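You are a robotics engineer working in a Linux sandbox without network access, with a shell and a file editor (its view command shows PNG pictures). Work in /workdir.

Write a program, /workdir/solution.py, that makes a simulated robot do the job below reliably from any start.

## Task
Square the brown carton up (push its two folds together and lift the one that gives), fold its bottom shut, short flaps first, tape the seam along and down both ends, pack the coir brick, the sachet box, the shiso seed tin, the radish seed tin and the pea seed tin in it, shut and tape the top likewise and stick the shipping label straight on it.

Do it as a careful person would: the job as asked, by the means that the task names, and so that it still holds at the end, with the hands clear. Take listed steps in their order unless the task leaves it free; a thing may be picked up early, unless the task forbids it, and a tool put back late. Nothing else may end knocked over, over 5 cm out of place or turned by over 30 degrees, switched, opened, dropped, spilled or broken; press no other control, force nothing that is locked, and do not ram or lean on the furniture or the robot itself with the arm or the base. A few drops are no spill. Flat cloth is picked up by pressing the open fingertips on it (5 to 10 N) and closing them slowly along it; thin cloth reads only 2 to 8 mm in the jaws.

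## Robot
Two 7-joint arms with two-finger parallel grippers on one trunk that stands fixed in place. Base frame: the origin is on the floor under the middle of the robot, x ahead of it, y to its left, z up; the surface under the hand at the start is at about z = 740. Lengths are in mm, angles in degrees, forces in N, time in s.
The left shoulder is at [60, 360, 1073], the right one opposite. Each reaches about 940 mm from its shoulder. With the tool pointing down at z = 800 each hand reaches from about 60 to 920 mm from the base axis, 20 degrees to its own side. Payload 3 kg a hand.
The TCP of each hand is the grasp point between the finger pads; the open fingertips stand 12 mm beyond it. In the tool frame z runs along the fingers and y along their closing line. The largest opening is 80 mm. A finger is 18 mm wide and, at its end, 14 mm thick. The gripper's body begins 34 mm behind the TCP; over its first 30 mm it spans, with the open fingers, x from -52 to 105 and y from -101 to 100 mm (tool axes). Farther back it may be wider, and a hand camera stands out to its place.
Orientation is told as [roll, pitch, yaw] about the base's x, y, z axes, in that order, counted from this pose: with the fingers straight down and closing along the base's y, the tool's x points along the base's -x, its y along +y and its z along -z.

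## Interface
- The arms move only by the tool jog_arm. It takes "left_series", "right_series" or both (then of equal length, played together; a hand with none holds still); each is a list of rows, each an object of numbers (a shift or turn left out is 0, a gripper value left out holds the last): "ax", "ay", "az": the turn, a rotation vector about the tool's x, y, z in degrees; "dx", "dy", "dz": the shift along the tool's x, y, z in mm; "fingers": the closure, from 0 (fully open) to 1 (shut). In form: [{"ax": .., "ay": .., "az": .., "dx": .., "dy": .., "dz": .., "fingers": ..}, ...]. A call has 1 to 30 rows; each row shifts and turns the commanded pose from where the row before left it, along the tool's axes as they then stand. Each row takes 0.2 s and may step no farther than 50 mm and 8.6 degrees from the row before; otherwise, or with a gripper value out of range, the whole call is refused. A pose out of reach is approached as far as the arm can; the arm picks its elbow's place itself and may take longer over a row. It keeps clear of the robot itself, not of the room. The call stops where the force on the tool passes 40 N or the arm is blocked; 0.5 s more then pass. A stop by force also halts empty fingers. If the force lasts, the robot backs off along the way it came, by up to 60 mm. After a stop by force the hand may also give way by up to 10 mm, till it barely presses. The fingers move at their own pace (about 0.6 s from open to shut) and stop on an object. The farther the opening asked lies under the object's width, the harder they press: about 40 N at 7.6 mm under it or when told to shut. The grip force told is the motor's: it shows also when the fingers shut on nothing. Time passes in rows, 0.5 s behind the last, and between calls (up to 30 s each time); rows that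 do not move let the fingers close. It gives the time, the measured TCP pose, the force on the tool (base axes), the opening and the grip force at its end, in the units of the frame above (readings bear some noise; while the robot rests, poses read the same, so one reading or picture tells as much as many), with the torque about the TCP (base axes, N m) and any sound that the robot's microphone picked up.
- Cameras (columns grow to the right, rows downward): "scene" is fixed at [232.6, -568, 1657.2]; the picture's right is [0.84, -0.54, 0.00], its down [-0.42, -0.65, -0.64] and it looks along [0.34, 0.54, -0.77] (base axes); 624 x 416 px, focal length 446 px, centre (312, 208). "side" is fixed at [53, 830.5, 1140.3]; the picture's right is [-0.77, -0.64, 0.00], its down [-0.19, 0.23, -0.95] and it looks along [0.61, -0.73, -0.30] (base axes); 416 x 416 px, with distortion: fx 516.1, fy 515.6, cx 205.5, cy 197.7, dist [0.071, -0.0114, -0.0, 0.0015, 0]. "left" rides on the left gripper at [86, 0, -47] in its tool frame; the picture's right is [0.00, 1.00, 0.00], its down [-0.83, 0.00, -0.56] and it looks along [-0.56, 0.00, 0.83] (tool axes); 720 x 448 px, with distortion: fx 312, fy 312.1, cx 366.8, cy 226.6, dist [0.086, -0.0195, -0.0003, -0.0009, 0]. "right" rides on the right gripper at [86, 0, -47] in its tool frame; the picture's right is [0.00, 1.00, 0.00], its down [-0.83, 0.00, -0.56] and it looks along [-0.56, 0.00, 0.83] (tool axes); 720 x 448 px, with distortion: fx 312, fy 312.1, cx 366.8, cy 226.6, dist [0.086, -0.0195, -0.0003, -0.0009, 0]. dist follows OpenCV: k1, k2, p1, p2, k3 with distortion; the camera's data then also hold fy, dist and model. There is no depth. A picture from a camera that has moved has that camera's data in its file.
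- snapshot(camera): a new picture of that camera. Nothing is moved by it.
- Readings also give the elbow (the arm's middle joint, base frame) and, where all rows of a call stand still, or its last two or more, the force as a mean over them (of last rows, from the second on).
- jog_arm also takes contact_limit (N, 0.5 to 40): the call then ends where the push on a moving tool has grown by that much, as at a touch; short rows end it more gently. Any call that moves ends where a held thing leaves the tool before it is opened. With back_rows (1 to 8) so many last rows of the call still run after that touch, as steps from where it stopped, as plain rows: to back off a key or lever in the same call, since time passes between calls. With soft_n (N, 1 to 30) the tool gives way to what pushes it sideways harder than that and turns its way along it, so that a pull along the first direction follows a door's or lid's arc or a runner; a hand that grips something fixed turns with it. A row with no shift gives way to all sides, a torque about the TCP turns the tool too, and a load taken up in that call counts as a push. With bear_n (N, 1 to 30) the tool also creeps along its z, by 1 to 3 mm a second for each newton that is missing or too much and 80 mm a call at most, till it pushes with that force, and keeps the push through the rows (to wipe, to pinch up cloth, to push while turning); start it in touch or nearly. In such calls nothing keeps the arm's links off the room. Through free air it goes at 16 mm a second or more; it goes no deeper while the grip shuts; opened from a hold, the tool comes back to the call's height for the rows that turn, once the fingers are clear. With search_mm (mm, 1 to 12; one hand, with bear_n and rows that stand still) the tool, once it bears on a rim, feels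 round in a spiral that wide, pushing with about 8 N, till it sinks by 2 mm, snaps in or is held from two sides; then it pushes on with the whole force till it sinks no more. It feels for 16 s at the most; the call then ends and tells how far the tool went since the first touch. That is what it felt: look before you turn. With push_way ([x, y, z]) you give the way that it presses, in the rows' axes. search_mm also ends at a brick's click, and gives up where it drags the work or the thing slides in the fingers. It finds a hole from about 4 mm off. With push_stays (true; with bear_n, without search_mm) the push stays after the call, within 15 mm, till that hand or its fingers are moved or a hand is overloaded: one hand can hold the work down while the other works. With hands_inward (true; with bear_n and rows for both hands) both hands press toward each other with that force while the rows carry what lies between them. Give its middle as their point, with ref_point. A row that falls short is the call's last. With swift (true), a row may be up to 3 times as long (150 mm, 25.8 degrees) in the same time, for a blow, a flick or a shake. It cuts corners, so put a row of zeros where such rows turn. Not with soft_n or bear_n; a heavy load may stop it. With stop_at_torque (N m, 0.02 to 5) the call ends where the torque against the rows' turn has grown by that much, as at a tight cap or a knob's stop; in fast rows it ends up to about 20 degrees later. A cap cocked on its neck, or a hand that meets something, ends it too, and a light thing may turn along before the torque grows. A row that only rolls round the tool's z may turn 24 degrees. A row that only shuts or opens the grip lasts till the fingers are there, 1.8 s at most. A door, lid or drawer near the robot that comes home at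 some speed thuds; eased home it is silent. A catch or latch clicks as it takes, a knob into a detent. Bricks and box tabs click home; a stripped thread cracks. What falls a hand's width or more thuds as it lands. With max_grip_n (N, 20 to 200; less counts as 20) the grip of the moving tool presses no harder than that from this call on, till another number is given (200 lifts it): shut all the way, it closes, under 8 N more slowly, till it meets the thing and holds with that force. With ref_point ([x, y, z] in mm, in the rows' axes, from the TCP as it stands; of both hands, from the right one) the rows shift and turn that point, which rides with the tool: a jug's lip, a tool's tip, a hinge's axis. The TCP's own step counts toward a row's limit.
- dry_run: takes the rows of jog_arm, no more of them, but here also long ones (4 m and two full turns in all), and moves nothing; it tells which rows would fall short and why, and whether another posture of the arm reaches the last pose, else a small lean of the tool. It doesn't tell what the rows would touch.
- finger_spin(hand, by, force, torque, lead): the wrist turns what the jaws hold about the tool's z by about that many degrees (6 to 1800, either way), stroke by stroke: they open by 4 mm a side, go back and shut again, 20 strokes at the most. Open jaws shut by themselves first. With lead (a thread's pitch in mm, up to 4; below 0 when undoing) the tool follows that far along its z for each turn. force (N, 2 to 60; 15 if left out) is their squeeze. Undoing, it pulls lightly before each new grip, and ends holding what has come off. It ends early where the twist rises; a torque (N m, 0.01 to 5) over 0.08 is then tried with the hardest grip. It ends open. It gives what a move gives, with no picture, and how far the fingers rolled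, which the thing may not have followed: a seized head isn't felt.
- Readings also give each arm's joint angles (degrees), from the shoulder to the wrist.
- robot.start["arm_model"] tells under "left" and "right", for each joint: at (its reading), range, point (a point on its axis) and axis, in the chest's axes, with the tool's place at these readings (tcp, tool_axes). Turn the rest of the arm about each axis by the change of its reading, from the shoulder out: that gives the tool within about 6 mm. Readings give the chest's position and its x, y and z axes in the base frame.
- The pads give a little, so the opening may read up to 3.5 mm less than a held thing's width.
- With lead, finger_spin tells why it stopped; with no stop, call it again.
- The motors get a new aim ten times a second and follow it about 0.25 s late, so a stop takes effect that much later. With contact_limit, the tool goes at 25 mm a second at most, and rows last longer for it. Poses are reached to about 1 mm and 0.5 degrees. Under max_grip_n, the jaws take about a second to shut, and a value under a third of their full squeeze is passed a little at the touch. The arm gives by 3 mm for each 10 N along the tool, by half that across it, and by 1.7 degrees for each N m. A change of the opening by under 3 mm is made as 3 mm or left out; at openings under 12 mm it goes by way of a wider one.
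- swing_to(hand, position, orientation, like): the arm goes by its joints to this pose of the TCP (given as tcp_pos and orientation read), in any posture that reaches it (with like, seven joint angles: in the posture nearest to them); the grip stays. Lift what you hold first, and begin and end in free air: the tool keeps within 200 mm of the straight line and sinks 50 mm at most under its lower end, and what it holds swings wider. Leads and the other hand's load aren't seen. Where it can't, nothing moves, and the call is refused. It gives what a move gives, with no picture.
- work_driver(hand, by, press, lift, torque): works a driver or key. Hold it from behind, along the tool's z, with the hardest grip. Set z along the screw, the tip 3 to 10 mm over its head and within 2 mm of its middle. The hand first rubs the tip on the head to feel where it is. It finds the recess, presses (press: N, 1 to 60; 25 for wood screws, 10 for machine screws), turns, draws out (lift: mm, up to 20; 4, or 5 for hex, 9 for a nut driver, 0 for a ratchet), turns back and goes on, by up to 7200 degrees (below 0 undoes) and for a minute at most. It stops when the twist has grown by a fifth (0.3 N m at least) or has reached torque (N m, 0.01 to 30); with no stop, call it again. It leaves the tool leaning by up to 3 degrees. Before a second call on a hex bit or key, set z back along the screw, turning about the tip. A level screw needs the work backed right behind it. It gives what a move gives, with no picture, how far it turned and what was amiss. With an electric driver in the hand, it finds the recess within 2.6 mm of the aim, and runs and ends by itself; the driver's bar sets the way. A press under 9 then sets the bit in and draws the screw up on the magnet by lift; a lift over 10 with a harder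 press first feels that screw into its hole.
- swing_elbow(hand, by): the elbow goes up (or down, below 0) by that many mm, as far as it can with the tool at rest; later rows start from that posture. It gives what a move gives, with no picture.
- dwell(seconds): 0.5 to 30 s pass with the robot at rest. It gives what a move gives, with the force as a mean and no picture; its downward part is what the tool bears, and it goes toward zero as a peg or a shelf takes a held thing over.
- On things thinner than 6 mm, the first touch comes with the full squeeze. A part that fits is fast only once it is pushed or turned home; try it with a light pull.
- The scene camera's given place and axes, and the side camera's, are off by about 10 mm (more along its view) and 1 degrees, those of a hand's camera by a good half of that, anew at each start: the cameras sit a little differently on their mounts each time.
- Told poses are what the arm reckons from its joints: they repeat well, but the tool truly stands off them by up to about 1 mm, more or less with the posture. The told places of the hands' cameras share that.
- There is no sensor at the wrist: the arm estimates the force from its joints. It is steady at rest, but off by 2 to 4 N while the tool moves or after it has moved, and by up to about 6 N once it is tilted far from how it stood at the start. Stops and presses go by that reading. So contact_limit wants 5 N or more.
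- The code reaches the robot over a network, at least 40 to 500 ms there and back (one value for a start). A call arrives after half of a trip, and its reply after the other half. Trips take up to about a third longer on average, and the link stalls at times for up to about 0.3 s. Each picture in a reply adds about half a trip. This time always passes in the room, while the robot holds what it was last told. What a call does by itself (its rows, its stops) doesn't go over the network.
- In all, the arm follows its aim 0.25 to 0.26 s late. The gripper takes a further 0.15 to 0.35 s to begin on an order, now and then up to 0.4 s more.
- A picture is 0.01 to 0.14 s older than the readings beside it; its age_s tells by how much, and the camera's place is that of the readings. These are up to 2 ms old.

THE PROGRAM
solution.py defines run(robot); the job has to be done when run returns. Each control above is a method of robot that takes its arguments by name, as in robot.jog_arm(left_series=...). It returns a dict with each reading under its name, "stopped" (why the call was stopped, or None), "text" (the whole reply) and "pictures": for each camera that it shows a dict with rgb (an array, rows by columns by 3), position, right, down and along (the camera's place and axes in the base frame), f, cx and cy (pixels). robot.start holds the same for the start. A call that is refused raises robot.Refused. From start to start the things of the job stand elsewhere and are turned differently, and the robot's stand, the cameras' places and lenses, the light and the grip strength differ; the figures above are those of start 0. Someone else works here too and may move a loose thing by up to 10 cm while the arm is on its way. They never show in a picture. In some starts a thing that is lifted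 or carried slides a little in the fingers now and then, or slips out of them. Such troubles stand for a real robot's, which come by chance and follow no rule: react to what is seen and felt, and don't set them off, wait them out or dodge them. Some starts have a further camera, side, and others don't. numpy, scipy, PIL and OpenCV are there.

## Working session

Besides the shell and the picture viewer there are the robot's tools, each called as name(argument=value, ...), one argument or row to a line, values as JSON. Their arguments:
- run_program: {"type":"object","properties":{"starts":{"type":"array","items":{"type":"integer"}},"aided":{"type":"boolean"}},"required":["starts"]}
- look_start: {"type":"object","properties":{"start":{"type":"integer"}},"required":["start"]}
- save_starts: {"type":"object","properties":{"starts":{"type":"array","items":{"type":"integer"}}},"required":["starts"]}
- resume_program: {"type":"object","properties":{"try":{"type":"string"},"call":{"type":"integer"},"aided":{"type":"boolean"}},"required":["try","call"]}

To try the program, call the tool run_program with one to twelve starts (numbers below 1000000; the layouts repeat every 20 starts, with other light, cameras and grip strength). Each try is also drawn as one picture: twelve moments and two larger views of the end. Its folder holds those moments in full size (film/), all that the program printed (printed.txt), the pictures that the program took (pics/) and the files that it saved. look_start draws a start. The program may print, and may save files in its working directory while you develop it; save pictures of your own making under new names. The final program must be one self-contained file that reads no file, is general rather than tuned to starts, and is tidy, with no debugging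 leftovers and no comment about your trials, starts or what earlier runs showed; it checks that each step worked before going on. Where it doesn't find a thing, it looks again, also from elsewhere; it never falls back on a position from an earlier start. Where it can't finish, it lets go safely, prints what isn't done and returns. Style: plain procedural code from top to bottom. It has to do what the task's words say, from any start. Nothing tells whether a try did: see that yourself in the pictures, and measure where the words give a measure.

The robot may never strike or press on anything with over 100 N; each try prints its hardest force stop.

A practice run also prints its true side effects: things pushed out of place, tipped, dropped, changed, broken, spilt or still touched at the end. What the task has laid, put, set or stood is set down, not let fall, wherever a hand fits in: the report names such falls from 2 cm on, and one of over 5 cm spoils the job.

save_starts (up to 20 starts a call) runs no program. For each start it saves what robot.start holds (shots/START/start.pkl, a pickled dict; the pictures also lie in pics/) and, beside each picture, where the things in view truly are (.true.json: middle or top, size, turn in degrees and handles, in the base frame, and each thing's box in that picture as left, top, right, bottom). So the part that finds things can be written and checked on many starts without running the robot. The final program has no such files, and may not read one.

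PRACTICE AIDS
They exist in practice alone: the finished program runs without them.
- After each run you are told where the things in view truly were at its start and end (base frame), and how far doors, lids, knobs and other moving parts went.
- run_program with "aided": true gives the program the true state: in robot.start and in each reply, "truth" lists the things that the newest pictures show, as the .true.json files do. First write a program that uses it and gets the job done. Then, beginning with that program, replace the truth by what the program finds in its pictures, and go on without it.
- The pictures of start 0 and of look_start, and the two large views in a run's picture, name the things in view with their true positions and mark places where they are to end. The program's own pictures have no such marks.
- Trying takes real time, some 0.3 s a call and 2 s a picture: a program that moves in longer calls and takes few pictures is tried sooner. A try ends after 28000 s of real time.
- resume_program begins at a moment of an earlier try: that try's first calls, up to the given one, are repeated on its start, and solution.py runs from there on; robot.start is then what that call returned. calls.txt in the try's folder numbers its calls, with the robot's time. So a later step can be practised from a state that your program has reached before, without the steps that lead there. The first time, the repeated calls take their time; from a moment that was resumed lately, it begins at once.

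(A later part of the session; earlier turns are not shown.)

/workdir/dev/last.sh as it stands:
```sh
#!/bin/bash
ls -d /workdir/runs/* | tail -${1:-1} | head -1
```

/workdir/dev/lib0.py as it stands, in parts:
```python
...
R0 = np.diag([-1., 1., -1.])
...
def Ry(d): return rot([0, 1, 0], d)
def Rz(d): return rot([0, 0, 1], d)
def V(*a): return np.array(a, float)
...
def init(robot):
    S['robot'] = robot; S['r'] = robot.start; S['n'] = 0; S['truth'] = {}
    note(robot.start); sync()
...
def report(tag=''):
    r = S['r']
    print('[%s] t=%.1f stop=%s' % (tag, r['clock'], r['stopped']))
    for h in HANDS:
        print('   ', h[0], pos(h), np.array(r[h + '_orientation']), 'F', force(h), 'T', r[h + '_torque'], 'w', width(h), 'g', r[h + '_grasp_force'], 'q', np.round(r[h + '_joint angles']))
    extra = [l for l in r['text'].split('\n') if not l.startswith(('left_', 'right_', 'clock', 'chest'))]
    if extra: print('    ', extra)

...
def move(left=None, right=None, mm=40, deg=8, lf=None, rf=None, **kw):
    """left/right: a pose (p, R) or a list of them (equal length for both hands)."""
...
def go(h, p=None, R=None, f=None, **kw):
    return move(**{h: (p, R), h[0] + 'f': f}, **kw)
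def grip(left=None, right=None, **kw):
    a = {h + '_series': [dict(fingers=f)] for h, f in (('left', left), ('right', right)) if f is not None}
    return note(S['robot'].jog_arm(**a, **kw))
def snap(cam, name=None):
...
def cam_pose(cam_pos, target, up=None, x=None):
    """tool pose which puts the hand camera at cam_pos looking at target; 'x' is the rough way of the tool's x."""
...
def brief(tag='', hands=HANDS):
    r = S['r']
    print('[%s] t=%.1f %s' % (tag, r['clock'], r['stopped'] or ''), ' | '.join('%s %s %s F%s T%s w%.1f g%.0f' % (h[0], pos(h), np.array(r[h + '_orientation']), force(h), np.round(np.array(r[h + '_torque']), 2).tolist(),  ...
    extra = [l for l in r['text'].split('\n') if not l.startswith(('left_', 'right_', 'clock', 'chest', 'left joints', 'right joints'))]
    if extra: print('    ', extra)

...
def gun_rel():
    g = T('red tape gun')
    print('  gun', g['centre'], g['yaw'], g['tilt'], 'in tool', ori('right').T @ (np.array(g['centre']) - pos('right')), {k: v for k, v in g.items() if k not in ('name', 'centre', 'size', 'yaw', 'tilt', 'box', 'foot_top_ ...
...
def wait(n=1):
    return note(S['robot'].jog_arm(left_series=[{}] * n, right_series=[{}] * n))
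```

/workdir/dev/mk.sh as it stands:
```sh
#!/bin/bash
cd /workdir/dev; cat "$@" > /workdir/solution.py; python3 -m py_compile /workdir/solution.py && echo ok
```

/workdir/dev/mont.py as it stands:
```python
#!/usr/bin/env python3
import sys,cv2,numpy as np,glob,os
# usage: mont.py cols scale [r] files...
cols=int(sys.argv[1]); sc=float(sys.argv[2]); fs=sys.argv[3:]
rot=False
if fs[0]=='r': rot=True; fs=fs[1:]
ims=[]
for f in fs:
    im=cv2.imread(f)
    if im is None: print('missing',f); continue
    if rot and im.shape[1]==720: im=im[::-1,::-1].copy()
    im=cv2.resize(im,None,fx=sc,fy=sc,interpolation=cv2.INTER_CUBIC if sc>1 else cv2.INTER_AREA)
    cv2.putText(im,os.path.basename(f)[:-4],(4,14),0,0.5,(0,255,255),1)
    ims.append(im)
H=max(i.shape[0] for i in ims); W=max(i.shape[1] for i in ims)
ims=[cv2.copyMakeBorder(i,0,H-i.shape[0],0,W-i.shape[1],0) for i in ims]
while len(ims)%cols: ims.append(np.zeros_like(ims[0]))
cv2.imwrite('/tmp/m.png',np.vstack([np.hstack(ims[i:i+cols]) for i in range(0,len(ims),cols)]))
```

View /tmp/m.png

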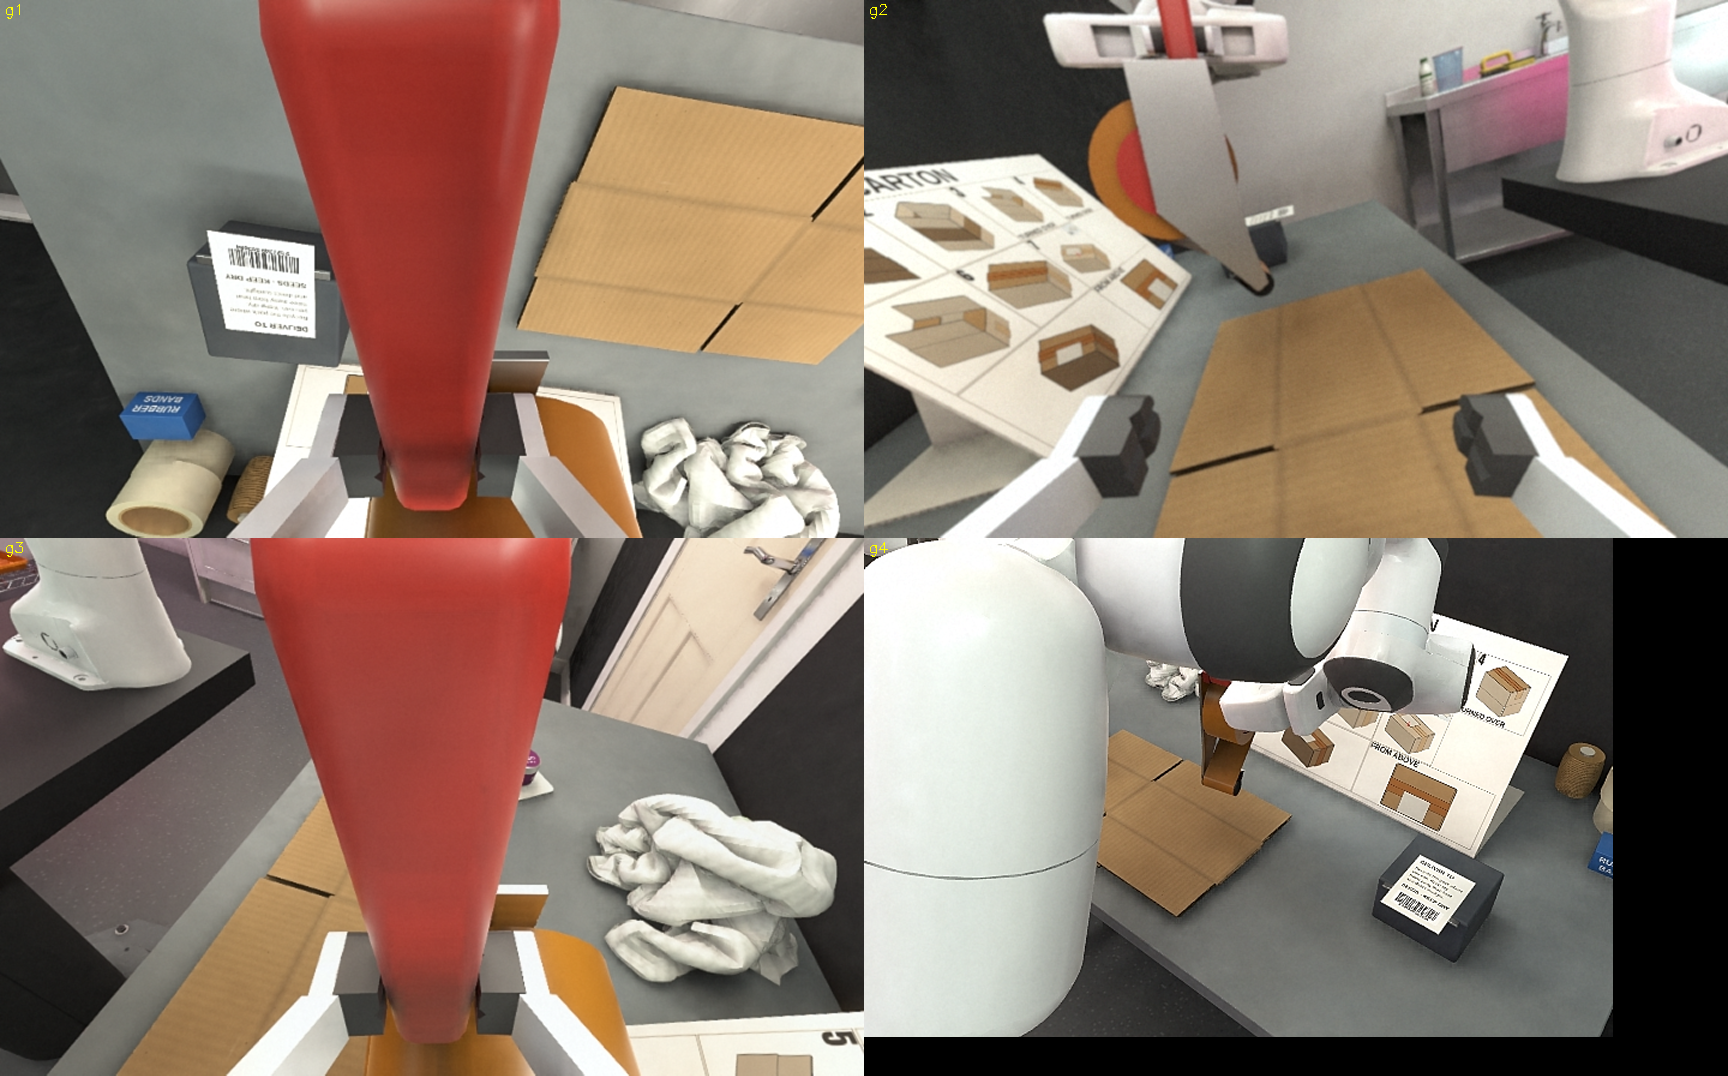

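```bash
cd /workdir/dev; cat > e7.py <<'EOF'
GX, LEAN = -62, 26
GRIP_R = Ry(-LEAN) @ Rz(180) @ R0     # tool axes in the gun's frame
GRIP_P = V(GX, -18, 0)
ROLLER = V(141, -50, 0)
Gv = np.column_stack([V(0, 0, -1), V(1, 0, 0), V(0, -1, 0)])
def gun_pose(roller, lean):
    G = Ry(-lean) @ Gv
    return (roller + G @ (GRIP_P - ROLLER), G @ GRIP_R)
def run(robot):
    init(robot)
    G = Rz(10); g = V(605, -250, 769)
    h = g + G @ GRIP_P
    go('right', h + V(0, 0, 160), G @ Rz(90) @ R0, f=0.4)
    go('right', h + V(0, 0, 120), G @ GRIP_R); report()
    go('right', h + V(0, 0, 20), mm=20); brief('at', ['right'])
    go('right', h, mm=5, contact_limit=6); brief('at', ['right'])
    grip(right=1); wait(2); brief('grip', ['right']); snap('right', 'g0'); gun_rel()
    go('right', h + V(0, 0, 30), mm=10); wait(3); brief('lift', ['right']); gun_rel()
    go('right', h + V(-60, 0, 250), mm=25); wait(3); brief('lift', ['right']); gun_rel(); snap('right', 'g1')
    move(right=gun_pose(V(620, -60, 830), 0), left=cam_pose(V(560, 200, 960), V(600, -60, 830), x=[0, 0, 1]), mm=30, deg=6); wait(3); report('upright'); gun_rel()
    snap('left', 'g2'); snap('right', 'g3'); snap('scene', 'g4'); gun_rel()
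EOF
./mk.sh lib0.py e7.py
```

```text
ok
```

run_program(
  starts=[16],
  aided=true,
)

```text
start 16: the program ran to its end; ended at 30 s after 17 calls; force stops 0; side effects: kit gun is still touched; picture: runs/011_start16/film.png
truly, at the start (base frame, mm): brown carton middle [560.0, 105.0, 742.0], turned -90.0 degrees; coir brick middle [514.0, 429.0, 763.0], turned 44.0 degrees; brown carton inside top [515.0, 105.0, 818.0], turned -90.0 degrees; sachet box middle [606.0, 323.0, 761.0], turned 37.0 degrees; shiso seed tin middle [691.0, 368.0, 766.0], turned 33.0 degrees; radish seed tin middle [631.0, 438.0, 766.0], turned 43.0 degrees; pea seed tin middle [571.0, 507.0, 766.0], turned 53.0 degrees; shipping label middle [622.0, -400.0, 815.0], turned -90.0 degrees; brown carton back bottom flap middle [471.0, -45.0, 751.0], turned to 0.0 degrees (shut 90.0, open 0.0); brown carton right bottom flap middle [475.0, -80.0, 744.0], turned to -0.0 degrees (shut 90.0, open 0.0); brown carton back wall middle [560.0, -45.0, 751.0], turned to 178.0 degrees (shut 90.0, open 0.0); brown carton right wall middle [560.0, -80.0, 744.0], turned to 2.0 degrees (shut 90.0, open 0.0); picking board middle [595.0, 406.0, 743.0], turned 41.0 degrees; brown carton back top flap middle [649.0, -45.0, 751.0], turned to 0.0 degrees (shut 90.0, open 0.0); brown carton right top flap middle [645.0, -80.0, 744.0], turned to -0.0 degrees (shut 90.0, open 0.0); brown carton front bottom flap middle [471.0, 105.0, 742.0], turned to 0.0 degrees (shut 90.0, open 0.0)
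truly, at the end (base frame, mm): brown carton middle [560.0, 105.0, 742.0], turned -90.0 degrees; coir brick middle [514.0, 429.0, 763.0], turned 44.0 degrees; brown carton inside top [515.0, 105.0, 818.0], turned -90.0 degrees; sachet box middle [606.0, 323.0, 761.0], turned 37.0 degrees; shiso seed tin middle [691.0, 368.0, 766.0], turned 33.0 degrees; radish seed tin middle [631.0, 438.0, 766.0], turned 43.0 degrees; pea seed tin middle [571.0, 507.0, 766.0], turned 53.0 degrees; shipping label middle [622.0, -400.0, 815.0], turned -90.0 degrees; red tape gun middle [669.0, -59.0, 970.0], turned 87.0 degrees; brown carton left wall middle [560.0, 140.0, 748.0], turned to 2.0 degrees (shut 90.0, open 0.0); brown carton left top flap middle [645.0, 140.0, 748.0], turned to 0.0 degrees (shut 90.0, open 0.0); brown carton left bottom flap middle [475.0, 140.0, 748.0], turned to 0.0 degrees (shut 90.0, open 0.0); brown carton front top flap middle [649.0, 105.0, 742.0], turned to 0.0 degrees (shut 90.0, open 0.0); brown carton front bottom flap middle [471.0, 105.0, 742.0], turned to 0.0 degrees (shut 90.0, open 0.0); brown carton back wall middle [560.0, -45.0, 751.0], turned to 178.0 degrees (shut 90.0, open 0.0); brown carton back top flap middle [649.0, -45.0, 751.0], turned to 0.0 degrees (shut 90.0, open 0.0)
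truly, parts that move: brown carton back bottom flap turns from 90 (shut) to 0 (open) degrees: 0 at the start, 0 to 0 on the way, 0 at the end; brown carton right bottom flap turns from 90 (shut) to 0 (open) degrees: -0 at the start, -0 to -0 on the way, -0 at the end; brown carton back wall turns from 90 (shut) to 0 (open) degrees: 178 at the start, 178 to 178 on the way, 178 at the end; brown carton right wall turns from 90 (shut) to 0 (open) degrees: 2 at the start, 2 to 2 on the way, 2 at the end; brown carton back top flap turns from 90 (shut) to 0 (open) degrees: 0 at the start, 0 to 0 on the way, 0 at the end; brown carton right top flap turns from 90 (shut) to 0 (open) degrees: -0 at the start, -0 to -0 on the way, -0 at the end; brown carton front bottom flap turns from 90 (shut) to 0 (open) degrees: 0 at the start, 0 to 0 on the way, 0 at the end; brown carton left wall turns from 90 (shut) to 0 (open) degrees: 2 at the start, 2 to 2 on the way, 2 at the end
```

```bash
cd /workdir/dev; R=$(./last.sh); cat $R/log.txt | cut -c1-200 ;  ./mont.py 2 1 $R/g[1234].png
```

```text
[] t=6.7 stop=None
    l [486.7 426.9 997.3] [0.1 0.  0. ] F [0.  0.3 0.8] T [-0.05, 0.01, 0.07] w 79.9 g 0.1 q [-11. -14.   2. 146.   0.  48.  -9.]
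    r [ 546.2 -279.   889.8] [  -0.1   26.1 -170. ] F [-0.3  1.1  0.6] T [-0.05, 0.1, -0.19] w 48.1 g 0.1 q [   7.    8.   -5.  152.  -33.   -7. -153.]
     ["right joints allow a turn about the tool's z of: [360.0, -90.0]"]
[at] t=8.5  r [ 546.8 -279.4  789.3] [  -0.1   26.1 -170.2] F[-0.3  0.6  1.2] T[0.0, 0.17, 0.08] w48.1 g0
[at] t=10.2  r [ 546.8 -279.3  769.4] [  -0.1   26.1 -170.1] F[0.2 0.3 0.9] T[-0.03, 0.3, -0.05] w48.1 g0
[grip] t=13.1  r [ 546.7 -279.3  769.5] [  -0.1   26.1 -170. ] F[0.1 1.  0.9] T[-0.1, 0.29, 0.01] w21.9 g20
  gun [605.0, -251.0, 769.0] 10.0 0 in tool [ 55.8 -17.7  27.9] {'handles': [[516.0, -285.0, 769.0]]}
[lift] t=16.7  r [ 546.4 -279.1  798.9] [   0.2   25.9 -170. ] F[-0.6  0.6 -3.4] T[-0.05, 0.43, -0.11] w21.9 g20
  gun [605.0, -251.0, 797.0] 10.0 1 in tool [ 55.5 -17.6  29. ] {'handles': [[516.0, -284.0, 799.0]]}
[lift] t=21.1  r [ 486.  -280.  1019.2] [   0.2   25.9 -170. ] F[ 0.   0.2 -3.6] T[0.11, 0.43, -0.11] w21.9 g20
  gun [545.0, -252.0, 1017.0] 10.0 1 in tool [ 55.7 -17.4  29.4] {'handles': [[456.0, -285.0, 1019.0]]}
[upright] t=28.5 stop=None
    l [568.9 142.  881.2] [179.8  82.  -81.3] F [-0.5  0.3  1.3] T [0.28, -0.02, 0.54] w 79.9 g 0.1 q [-13.  38.  14. 126.  97.  87.  16.]
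    r [ 651.2  -60.4 1033.1] [ -0.4 -63.9  90.4] F [-0.4  0.  -2.5] T [-0.05, 0.22, -0.1] w 21.9 g 20.2 q [  28.   20.  -16.  109.   81.   67. -123.]
     ["left joints allow a turn about the tool's z of: [220.0, -100.0]", "right joints allow a turn about the tool's z of: [240.0, -80.0]"]
  gun [669.0, -59.0, 970.0] 87.0 91 in tool [ 56.1 -17.6  29. ] {'handles': [[651.0, -61.0, 1063.0]]}
  gun [669.0, -59.0, 970.0] 87.0 91 in tool [ 56.1 -17.6  29. ] {'handles': [[651.0, -61.0, 1063.0]]}
```

View /tmp/m.png

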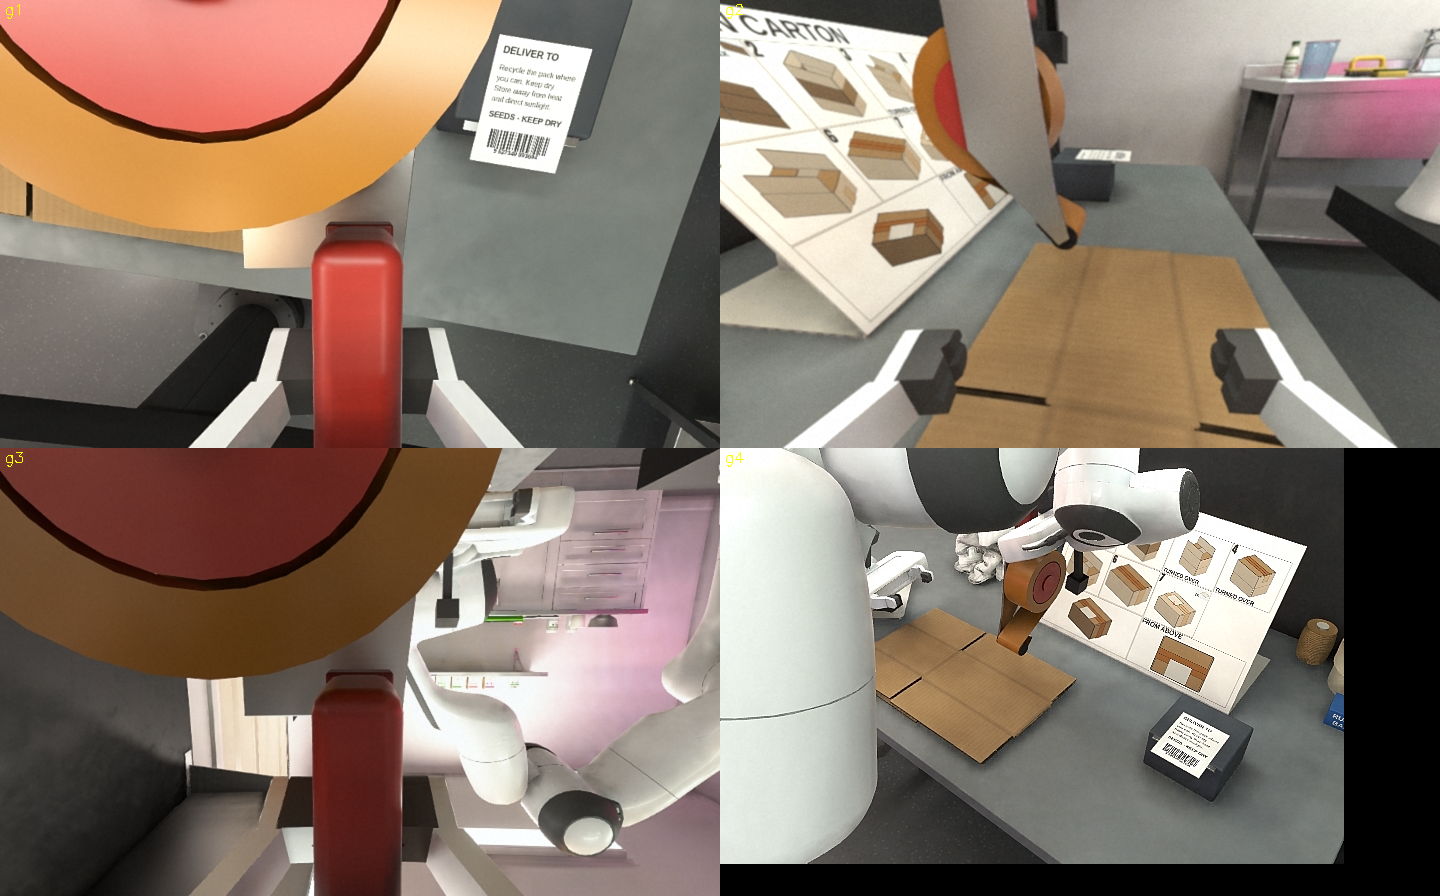

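```bash
cd /workdir; ls; ls dev runs; cat dev/lib0.py; cat dev/e7.py
```

```text
__pycache__
dev
pics
runs
shots
solution.py
start0
dev:
e1.py
e2.py
e3.py
e4.py
e5.py
e6.py
e7.py
last.sh
lib0.py
mk.sh
mont.py
top.py
v1.py
v2.py
v3.py
vis.py

runs:
002_start16
003_start12
004_start12
005_start12
006_start12
007_start12
008_start12
009_start16
010_start16
011_start16
import numpy as np, cv2, pickle, json
from scipy.spatial.transform import Rotation as Rot
np.set_printoptions(precision=1, suppress=True, linewidth=200)
R0 = np.diag([-1., 1., -1.])
HANDS = ('left', 'right')
S = {}

def rot(axis, deg):
    a = np.array(axis, float)
    return Rot.from_rotvec(a / np.linalg.norm(a) * np.radians(deg)).as_matrix()
def Rx(d): return rot([1, 0, 0], d)
def Ry(d): return rot([0, 1, 0], d)
def Rz(d): return rot([0, 0, 1], d)
def V(*a): return np.array(a, float)
def unit(v): return np.array(v, float) / np.linalg.norm(v)
def ori2R(o): return Rot.from_euler('xyz', o, degrees=True).as_matrix() @ R0
def R2ori(R): return Rot.from_matrix(R @ R0).as_euler('xyz', degrees=True)
def frame(z, y=None, x=None):
    z = unit(z)
    if y is not None:
        y = unit(np.array(y, float) - z * np.dot(y, z)); x = np.cross(y, z)
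    else:
        x = unit(np.array(x, float) - z * np.dot(x, z)); y = np.cross(z, x)
    return np.column_stack([x, y, z])

def init(robot):
    S['robot'] = robot; S['r'] = robot.start; S['n'] = 0; S['truth'] = {}
    note(robot.start); sync()
def sync(*hs):
    for h in hs or HANDS: S['cmd', h] = (pos(h), ori(h))
def cmd(h): return S['cmd', h]
def note(r):
    if 'left_tcp_pos' in r: S['r'] = r
    for t in r.get('truth', []) or []:
        S['truth'][t['name']] = t
    return r
def pos(h): return np.array(S['r'][h + '_tcp_pos'], float)
def ori(h): return ori2R(S['r'][h + '_orientation'])
def force(h): return np.array(S['r'][h + '_force'], float)
def width(h): return S['r'][h + '_gripper_width']
def report(tag=''):
    r = S['r']
    print('[%s] t=%.1f stop=%s' % (tag, r['clock'], r['stopped']))
    for h in HANDS:
        print('   ', h[0], pos(h), np.array(r[h + '_orientation']), 'F', force(h), 'T', r[h + '_torque'], 'w', width(h), 'g', r[h + '_grasp_force'], 'q', np.round(r[h + '_joint angles']))
    extra = [l for l in r['text'].split('\n') if not l.startswith(('left_', 'right_', 'clock', 'chest'))]
    if extra: print('    ', extra)

def steps_for(a, b, mm, deg):
    ang = np.degrees(np.linalg.norm(Rot.from_matrix(a[1].T @ b[1]).as_rotvec()))
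    return max(1, int(np.ceil(max(np.linalg.norm(b[0] - a[0]) / mm, ang / deg))))
def between(a, b, t):
    return (a[0] + (b[0] - a[0]) * t, a[1] @ Rot.from_rotvec(Rot.from_matrix(a[1].T @ b[1]).as_rotvec() * t).as_matrix())
def row(a, b):
    d = a[1].T @ (b[0] - a[0]); w = np.degrees(Rot.from_matrix(a[1].T @ b[1]).as_rotvec())
    return dict(dx=float(d[0]), dy=float(d[1]), dz=float(d[2]), ax=float(w[0]), ay=float(w[1]), az=float(w[2]))

def move(left=None, right=None, mm=40, deg=8, lf=None, rf=None, **kw):
    """left/right: a pose (p, R) or a list of them (equal length for both hands)."""
    ways = {h: ([w] if isinstance(w, tuple) else w) for h, w in (('left', left), ('right', right)) if w is not None}
    cur = {h: cmd(h) for h in ways}
    rows = {h: [] for h in ways}
    for i in range(len(next(iter(ways.values())))):
        nxt = {h: (np.array(ways[h][i][0], float) if ways[h][i][0] is not None else cur[h][0], ways[h][i][1] if ways[h][i][1] is not None else cur[h][1]) for h in ways}
        n = max(steps_for(cur[h], nxt[h], mm, deg) for h in ways)
        for h in ways:
            for k in range(n):
                rows[h].append(row(between(cur[h], nxt[h], k / n), between(cur[h], nxt[h], (k + 1) / n)))
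        cur = nxt
    for h, f in (('left', lf), ('right', rf)):
        if f is not None and h in rows: rows[h][0]['fingers'] = f
    n = len(next(iter(rows.values())))
    for i in range(0, n, 30):
        r = note(S['robot'].jog_arm(**{h + '_series': rows[h][i:i + 30] for h in rows}, **kw))
        if r['stopped']: break
    if r['stopped']: sync()
    else:
        for h in ways: S['cmd', h] = cur[h]
    return r
def shift(left=None, right=None, **kw):
    return move(**{h: (cmd(h)[0] + d, None) for h, d in (('left', left), ('right', right)) if d is not None}, **kw)
def go(h, p=None, R=None, f=None, **kw):
    return move(**{h: (p, R), h[0] + 'f': f}, **kw)
def grip(left=None, right=None, **kw):
    a = {h + '_series': [dict(fingers=f)] for h, f in (('left', left), ('right', right)) if f is not None}
    return note(S['robot'].jog_arm(**a, **kw))
def snap(cam, name=None):
    r = note(S['robot'].snapshot(camera=cam))
    p = r['pictures'][cam]
    if cam in HANDS: p['tool'] = (pos(cam), ori(cam)); p['hand'] = cam; p['width'] = width(cam)
    p['truth'] = r.get('truth')
    if name:
        cv2.imwrite(name + '.png', p['rgb'][:, :, ::-1])
        pickle.dump(p, open(name + '.pkl', 'wb'))
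    return p
def cam_pose(cam_pos, target, up=None, x=None):
    """tool pose which puts the hand camera at cam_pos looking at target; 'x' is the rough way of the tool's x."""
    along = unit(np.array(target, float) - cam_pos)
    down = -np.array(x, float); down = unit(down - along * down.dot(along))
    right = np.cross(down, along)
    C = np.column_stack([right, down, along])
    Ct = np.column_stack([[0, 1, 0], unit([-0.827, 0, -0.562]), unit([-0.562, 0, 0.827])])
    R = C @ Ct.T
    return (np.array(cam_pos, float) - R @ V(86, 0, -47), R)

def truth(tag='', cam=None, name=None):
    if cam: snap(cam, name)
    out = []
    for t in S['r'].get('truth', []):
        n = t['name']
        if 'now' in t: out.append('%s=%.0f' % (n.replace('brown carton ', ''), t['now']))
        elif n in ('brown carton', 'red tape gun', 'shipping label') or 'tape' in n: out.append('%s %s yaw %s tilt %s' % (n, t.get('centre'), t.get('yaw'), t.get('tilt')))
    print('  TRUTH', tag, '; '.join(out))
def brief(tag='', hands=HANDS):
    r = S['r']
    print('[%s] t=%.1f %s' % (tag, r['clock'], r['stopped'] or ''), ' | '.join('%s %s %s F%s T%s w%.1f g%.0f' % (h[0], pos(h), np.array(r[h + '_orientation']), force(h), np.round(np.array(r[h + '_torque']), 2).tolist(), width(h), r[h + '_grasp_force']) for h in hands))
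    extra = [l for l in r['text'].split('\n') if not l.startswith(('left_', 'right_', 'clock', 'chest', 'left joints', 'right joints'))]
    if extra: print('    ', extra)

import builtins
_log = open('log.txt', 'w')
def print(*a, **k):
    builtins.print(*a, **k, file=_log); _log.flush()
def T(name):
    return S['truth'].get(name) or S['truth'].get('brown carton ' + name)
def tr(tag=''):
    c = T('brown carton')
    walls = [(n[13:-5], t['now']) for n, t in S['truth'].items() if n.endswith('wall') and any(x['name'] == n for x in S['r'].get('truth', []))]
    flaps = ' '.join('%s%s=%.0f' % (n.split()[2][:2], n.split()[3][0].upper(), t['now']) for n, t in sorted(S['truth'].items()) if n.endswith('flap') and any(x['name'] == n for x in S['r'].get('truth', [])) and abs(t['now']) > 1)
    print('%s t=%.0f c=%s yaw %s tilt %s %s %s | FL%s FR%s %s' % (tag, S['r']['clock'], c['centre'], c['yaw'], c['tilt'], walls[:1], flaps, force('left'), force('right'), (S['r']['stopped'] or '')[:90]))
def gun_rel():
    g = T('red tape gun')
    print('  gun', g['centre'], g['yaw'], g['tilt'], 'in tool', ori('right').T @ (np.array(g['centre']) - pos('right')), {k: v for k, v in g.items() if k not in ('name', 'centre', 'size', 'yaw', 'tilt', 'box', 'foot_top_z')})
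def names():
    print([t['name'] for t in S['r'].get('truth', []) if 'carton' not in t['name']])
def wait(n=1):
    return note(S['robot'].jog_arm(left_series=[{}] * n, right_series=[{}] * n))
GX, LEAN = -62, 26
GRIP_R = Ry(-LEAN) @ Rz(180) @ R0     # tool axes in the gun's frame
GRIP_P = V(GX, -18, 0)
ROLLER = V(141, -50, 0)
Gv = np.column_stack([V(0, 0, -1), V(1, 0, 0), V(0, -1, 0)])
def gun_pose(roller, lean):
    G = Ry(-lean) @ Gv
    return (roller + G @ (GRIP_P - ROLLER), G @ GRIP_R)
def run(robot):
    init(robot)
    G = Rz(10); g = V(605, -250, 769)
    h = g + G @ GRIP_P
    go('right', h + V(0, 0, 160), G @ Rz(90) @ R0, f=0.4)
    go('right', h + V(0, 0, 120), G @ GRIP_R); report()
    go('right', h + V(0, 0, 20), mm=20); brief('at', ['right'])
    go('right', h, mm=5, contact_limit=6); brief('at', ['right'])
    grip(right=1); wait(2); brief('grip', ['right']); snap('right', 'g0'); gun_rel()
    go('right', h + V(0, 0, 30), mm=10); wait(3); brief('lift', ['right']); gun_rel()
    go('right', h + V(-60, 0, 250), mm=25); wait(3); brief('lift', ['right']); gun_rel(); snap('right', 'g1')
    move(right=gun_pose(V(620, -60, 830), 0), left=cam_pose(V(560, 200, 960), V(600, -60, 830), x=[0, 0, 1]), mm=30, deg=6); wait(3); report('upright'); gun_rel()
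    snap('left', 'g2'); snap('right', 'g3'); snap('scene', 'g4'); gun_rel()
```

```bash
cd /workdir; cat dev/vis.py; cat dev/e6.py; cat dev/mk.sh dev/last.sh dev/mont.py; cat shots/0/pics/*scene*.true.json | head -150
```

```text
import numpy as np, cv2
from scipy.spatial.transform import Rotation as Rot
from scipy.optimize import least_squares

def camera_of(pic, fix=None):
    axes = np.column_stack([pic['right'], pic['down'], pic['along']])
    u, _, vt = np.linalg.svd(axes); axes = u @ vt
    place = np.array(pic['position'], float)
    if fix is None: fix = pic.get('fix', np.zeros(6))
    return place + axes @ fix[:3], axes @ Rot.from_rotvec(np.radians(fix[3:])).as_matrix()

def project(pic, P):
    place, axes = camera_of(pic)
    d = (np.asarray(P, float) - place) @ axes
    z = np.where(d[..., 2] > 1, d[..., 2], np.nan)
    x, y = d[..., 0] / z, d[..., 1] / z
    if pic.get('dist') is not None:
        k1, k2, p1, p2, k3 = pic['dist']
        r = x * x + y * y
        r = np.where(r < 3, r, np.nan)
        s = 1 + r * (k1 + r * (k2 + r * k3))
        x, y = x * s + 2 * p1 * x * y + p2 * (r + 2 * x * x), y * s + p1 * (r + 2 * y * y) + 2 * p2 * x * y
    return np.nan_to_num(np.stack([x * pic['f'] + pic['cx'], y * pic.get('fy', pic['f']) + pic['cy']], -1), nan=-999)

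def rays(pic, uv):
    K = np.array([[pic['f'], 0, pic['cx']], [0, pic.get('fy', pic['f']), pic['cy']], [0, 0, 1]])
    n = cv2.undistortPointsIter(np.asarray(uv, float).reshape(-1, 1, 2), K, pic.get('dist'), None, None, (3, 20, 1e-6)).reshape(-1, 2)
    place, axes = camera_of(pic)
    d = np.column_stack([n, np.ones(len(n))]) @ axes.T
    return place, d / np.linalg.norm(d, axis=1)[:, None]

def on_plane(pic, uv, z):
    o, d = rays(pic, uv)
    return o + d * ((z - o[2]) / d[:, 2])[:, None]

def finger_mask(pic):
    h, w = pic['rgb'].shape[:2]
    m = np.full((h, w), 255, np.uint8)
    cv2.fillPoly(m, [np.array([[60, 448], [150, 335], [265, 320], [265, 448]]), np.array([[470, 448], [470, 320], [590, 335], [680, 448]])], 0)
    return m

def plan_view(pic, z, centre, half, res):
    a = np.arange(-half, half, res)
    X, Y = np.meshgrid(centre[0] - a, centre[1] - a, indexing='ij')
    uv = project(pic, np.stack([X, Y, np.full_like(X, z)], -1)).astype(np.float32)
    return cv2.remap(pic['rgb'], uv[..., 0], uv[..., 1], cv2.INTER_CUBIC), cv2.remap(finger_mask(pic), uv[..., 0], uv[..., 1], cv2.INTER_NEAREST)

def calibrate(pics, centre, z=775, verbose=False):
    sift = cv2.SIFT_create(contrastThreshold=0.02, enable_precise_upscale=True)
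    feats = []
    half, res = 330, 0.8
    for pic in pics:
        pic['fix'] = np.zeros(6)
        im, mask = plan_view(pic, z, centre, half, res)
        kp, des = sift.detectAndCompute(cv2.cvtColor(im, cv2.COLOR_RGB2GRAY), cv2.erode(mask, np.ones((15, 15))))
        keep = [i for i, k in enumerate(kp) if k.size < 14]
        pt = np.array([kp[i].pt for i in keep])
        P = np.column_stack([centre[0] + half - pt[:, 1] * res, centre[1] + half - pt[:, 0] * res, np.full(len(pt), z)])
        place, axes = camera_of(pic)
        d = (P - place) @ axes
        feats.append((P, d / np.linalg.norm(d, axis=1)[:, None], des[keep]))
    pairs = []
    for i in range(len(pics)):
        for j in range(i):
            near = (np.linalg.norm(feats[i][0][:, None] - feats[j][0][None], axis=2) < 60).astype(np.uint8)
            m = [a[0] for a in cv2.BFMatcher().knnMatch(feats[i][2], feats[j][2], k=2, mask=near) if len(a) == 2 and a[0].distance < min(0.7 * a[1].distance, 230)]
            if m: pairs.append((i, j, feats[i][1][[a.queryIdx for a in m]], feats[j][1][[a.trainIdx for a in m]]))
    def errors(fix):
        cams = [camera_of(p, fix) for p in pics]
        out = []
        for i, j, a, b in pairs:
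            a, b = a @ cams[i][1].T, b @ cams[j][1].T
            base = cams[i][0] - cams[j][0]
            spread = np.hypot(np.linalg.norm(np.cross(base, a), axis=1), np.linalg.norm(np.cross(base, b), axis=1))
            out.append(np.cross(a, b) @ base / spread * pics[i]['f'])
        return np.concatenate(out)
    fix = np.zeros(6)
    prior = np.array([5, 5, 7, .6, .6, .6])
    for scale in (10, 6, 3, 2, 1, 1, 0.6, 0.6):
        weight = 1 / (1 + (errors(fix) / scale) ** 2)
        fix = least_squares(lambda f: np.concatenate([errors(f) * weight, f / prior * 2]), fix).x
    e = errors(fix)
    if verbose: print('n', len(e), 'inl', (abs(e) < 1).sum(), 'med', np.median(abs(e)).round(2), 'before', np.median(abs(errors(np.zeros(6)))).round(2), 'fix', fix.round(2), [len(p[2]) for p in pairs])
    for p in pics: p['fix'] = fix
    return fix
def run(robot):
    init(robot)
    tl, trr = V(540, 330, 760), V(560, -290, 770)
    views = [((-120, 0, 300), 0), ((-10, 110, 280), -70), ((-190, 40, 240), -15), ((-10, -110, 280), 70), ((30, 0, 300), 0)]
    for k, (d, yaw) in enumerate(views):
        x = Rz(yaw) @ V(-1, 0, 0)
        move(left=cam_pose(tl + d, tl, x=x), right=cam_pose(trr + d, trr, x=x)); report()
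        snap('left', 'cl%d' % k); snap('right', 'cr%d' % k)
#!/bin/bash
cd /workdir/dev; cat "$@" > /workdir/solution.py; python3 -m py_compile /workdir/solution.py && echo ok
#!/bin/bash
ls -d /workdir/runs/* | tail -${1:-1} | head -1
#!/usr/bin/env python3
import sys,cv2,numpy as np,glob,os
# usage: mont.py cols scale [r] files...
cols=int(sys.argv[1]); sc=float(sys.argv[2]); fs=sys.argv[3:]
rot=False
if fs[0]=='r': rot=True; fs=fs[1:]
ims=[]
for f in fs:
    im=cv2.imread(f)
    if im is None: print('missing',f); continue
    if rot and im.shape[1]==720: im=im[::-1,::-1].copy()
    im=cv2.resize(im,None,fx=sc,fy=sc,interpolation=cv2.INTER_CUBIC if sc>1 else cv2.INTER_AREA)
    cv2.putText(im,os.path.basename(f)[:-4],(4,14),0,0.5,(0,255,255),1)
    ims.append(im)
H=max(i.shape[0] for i in ims); W=max(i.shape[1] for i in ims)
ims=[cv2.copyMakeBorder(i,0,H-i.shape[0],0,W-i.shape[1],0) for i in ims]
while len(ims)%cols: ims.append(np.zeros_like(ims[0]))
cv2.imwrite('/tmp/m.png',np.vstack([np.hstack(ims[i:i+cols]) for i in range(0,len(ims),cols)]))
{"time_s": 0.0, "things": [{"name": "brown carton", "centre": [589.0, 55.0, 742.0], "size": [220.0, 101.0, 4.0], "yaw": -93.0, "tilt": 0, "foot_top_z": [740.0, 743.0]}, {"name": "coir brick", "centre": [550.0, 404.0, 763.0], "size": [52.0, 100.0, 34.0], "yaw": 35.0, "tilt": 0, "foot_top_z": [746.0, 780.0]}, {"name": "brown carton inside", "top": [545.0, 57.0, 818.0], "size": [208.0, 138.0], "yaw": -93.0}, {"name": "sachet box", "centre": [625.0, 286.0, 761.0], "size": [48.0, 85.0, 30.0], "yaw": 28.0, "tilt": 0, "foot_top_z": [746.0, 776.0], "box": [263, 146, 285, 172]}, {"name": "shiso seed tin", "centre": [716.0, 318.0, 766.0], "size": [54.0, 54.0, 40.0], "yaw": 24.0, "tilt": 0, "foot_top_z": [746.0, 786.0], "box": [280, 128, 298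, 150]}, {"name": "radish seed tin", "centre": [667.0, 395.0, 766.0], "size": [54.0, 54.0, 40.0], "yaw": 34.0, "tilt": 0, "foot_top_z": [746.0, 786.0], "box": [255, 120, 271, 141]}, {"name": "pea seed tin", "centre": [617.0, 473.0, 766.0], "size": [54.0, 54.0, 40.0], "yaw": 44.0, "tilt": 0, "foot_top_z": [746.0, 786.0]}, {"name": "shipping label", "centre": [639.0, -457.0, 815.0], "size": [76.0, 100.0, 0.0], "yaw": -101.0, "tilt": 0, "foot_top_z": [814.0, 816.0], "box": [429, 333, 496, 389]}, {"name": "picking board", "centre": [626.0, 369.0, 743.0], "size": [190.0, 280.0, 6.0], "yaw": 32.0, "tilt": 0, "foot_top_z": [740.0, 746.0], "box": [261, 127, 309, 180]}, {"name": "brown carton back bottom flap", "centre": [492.0, -90.0, 751.0], "handles": [[460.0, -123.0, 751.0]], "moves": "turns", "axis": [-0.06, -1.0, 0.0], "pivot": [530.0, -92.0, 751.0], "now": 0.0, "shut_open": [90.0, 0.0], "box": [263, 237, 334, 320]}, {"name": "brown carton right bottom flap", "centre": [493.0, -125.0, 744.0], "handles": [[465.0, -99.0, 744.0]], "moves": "turns", "axis": [0.06, 1.0, -0.03], "pivot": [531.0, -127.0, 744.0], "now": -0.0, "shut_open": [90.0, 0.0]}, {"name": "brown carton front bottom flap", "centre": [501.0, 60.0, 742.0], "handles": [[473.0, 97.0, 742.0]], "moves": "turns", "axis": [0.06, 1.0, 0.0], "pivot": [539.0, 58.0, 742.0], "now": 0.0, "shut_open": [90.0, 0.0], "box": [239, 210, 289, 271]}, {"name": "brown carton back wall", "centre": [580.0, -95.0, 751.0], "moves": "turns", "axis": [-1.0, 0.06, 0.0], "pivot": [574.0, -205.0, 749.0], "now": 178.0, "shut_open": [90.0, 0.0], "box": [289, 220, 371, 306]}, {"name": "brown carton left bottom flap", "centre": [507.0, 95.0, 748.0], "handles": [[476.0, 73.0, 749.0]], "moves": "turns", "axis": [-0.06, -1.0, 0.03], "pivot": [545.0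, 92.0, 748.0], "now": 0.0, "shut_open": [90.0, 0.0], "box": [240, 208, 290, 247]}, {"name": "brown carton left wall", "centre": [591.0, 90.0, 748.0], "moves": "turns", "axis": [-1.0, 0.06, 0.0], "pivot": [587.0, 15.0, 749.0], "now": 2.0, "shut_open": [90.0, 0.0], "box": [275, 185, 323, 235]}, {"name": "brown carton back top flap", "centre": [669.0, -101.0, 751.0], "handles": [[699.0, -102.0, 751.0]], "moves": "turns", "axis": [0.06, 1.0, 0.0], "pivot": [631.0, -98.0, 751.0], "now": 0.0, "shut_open": [90.0, 0.0], "box": [325, 210, 398, 282]}]}
```

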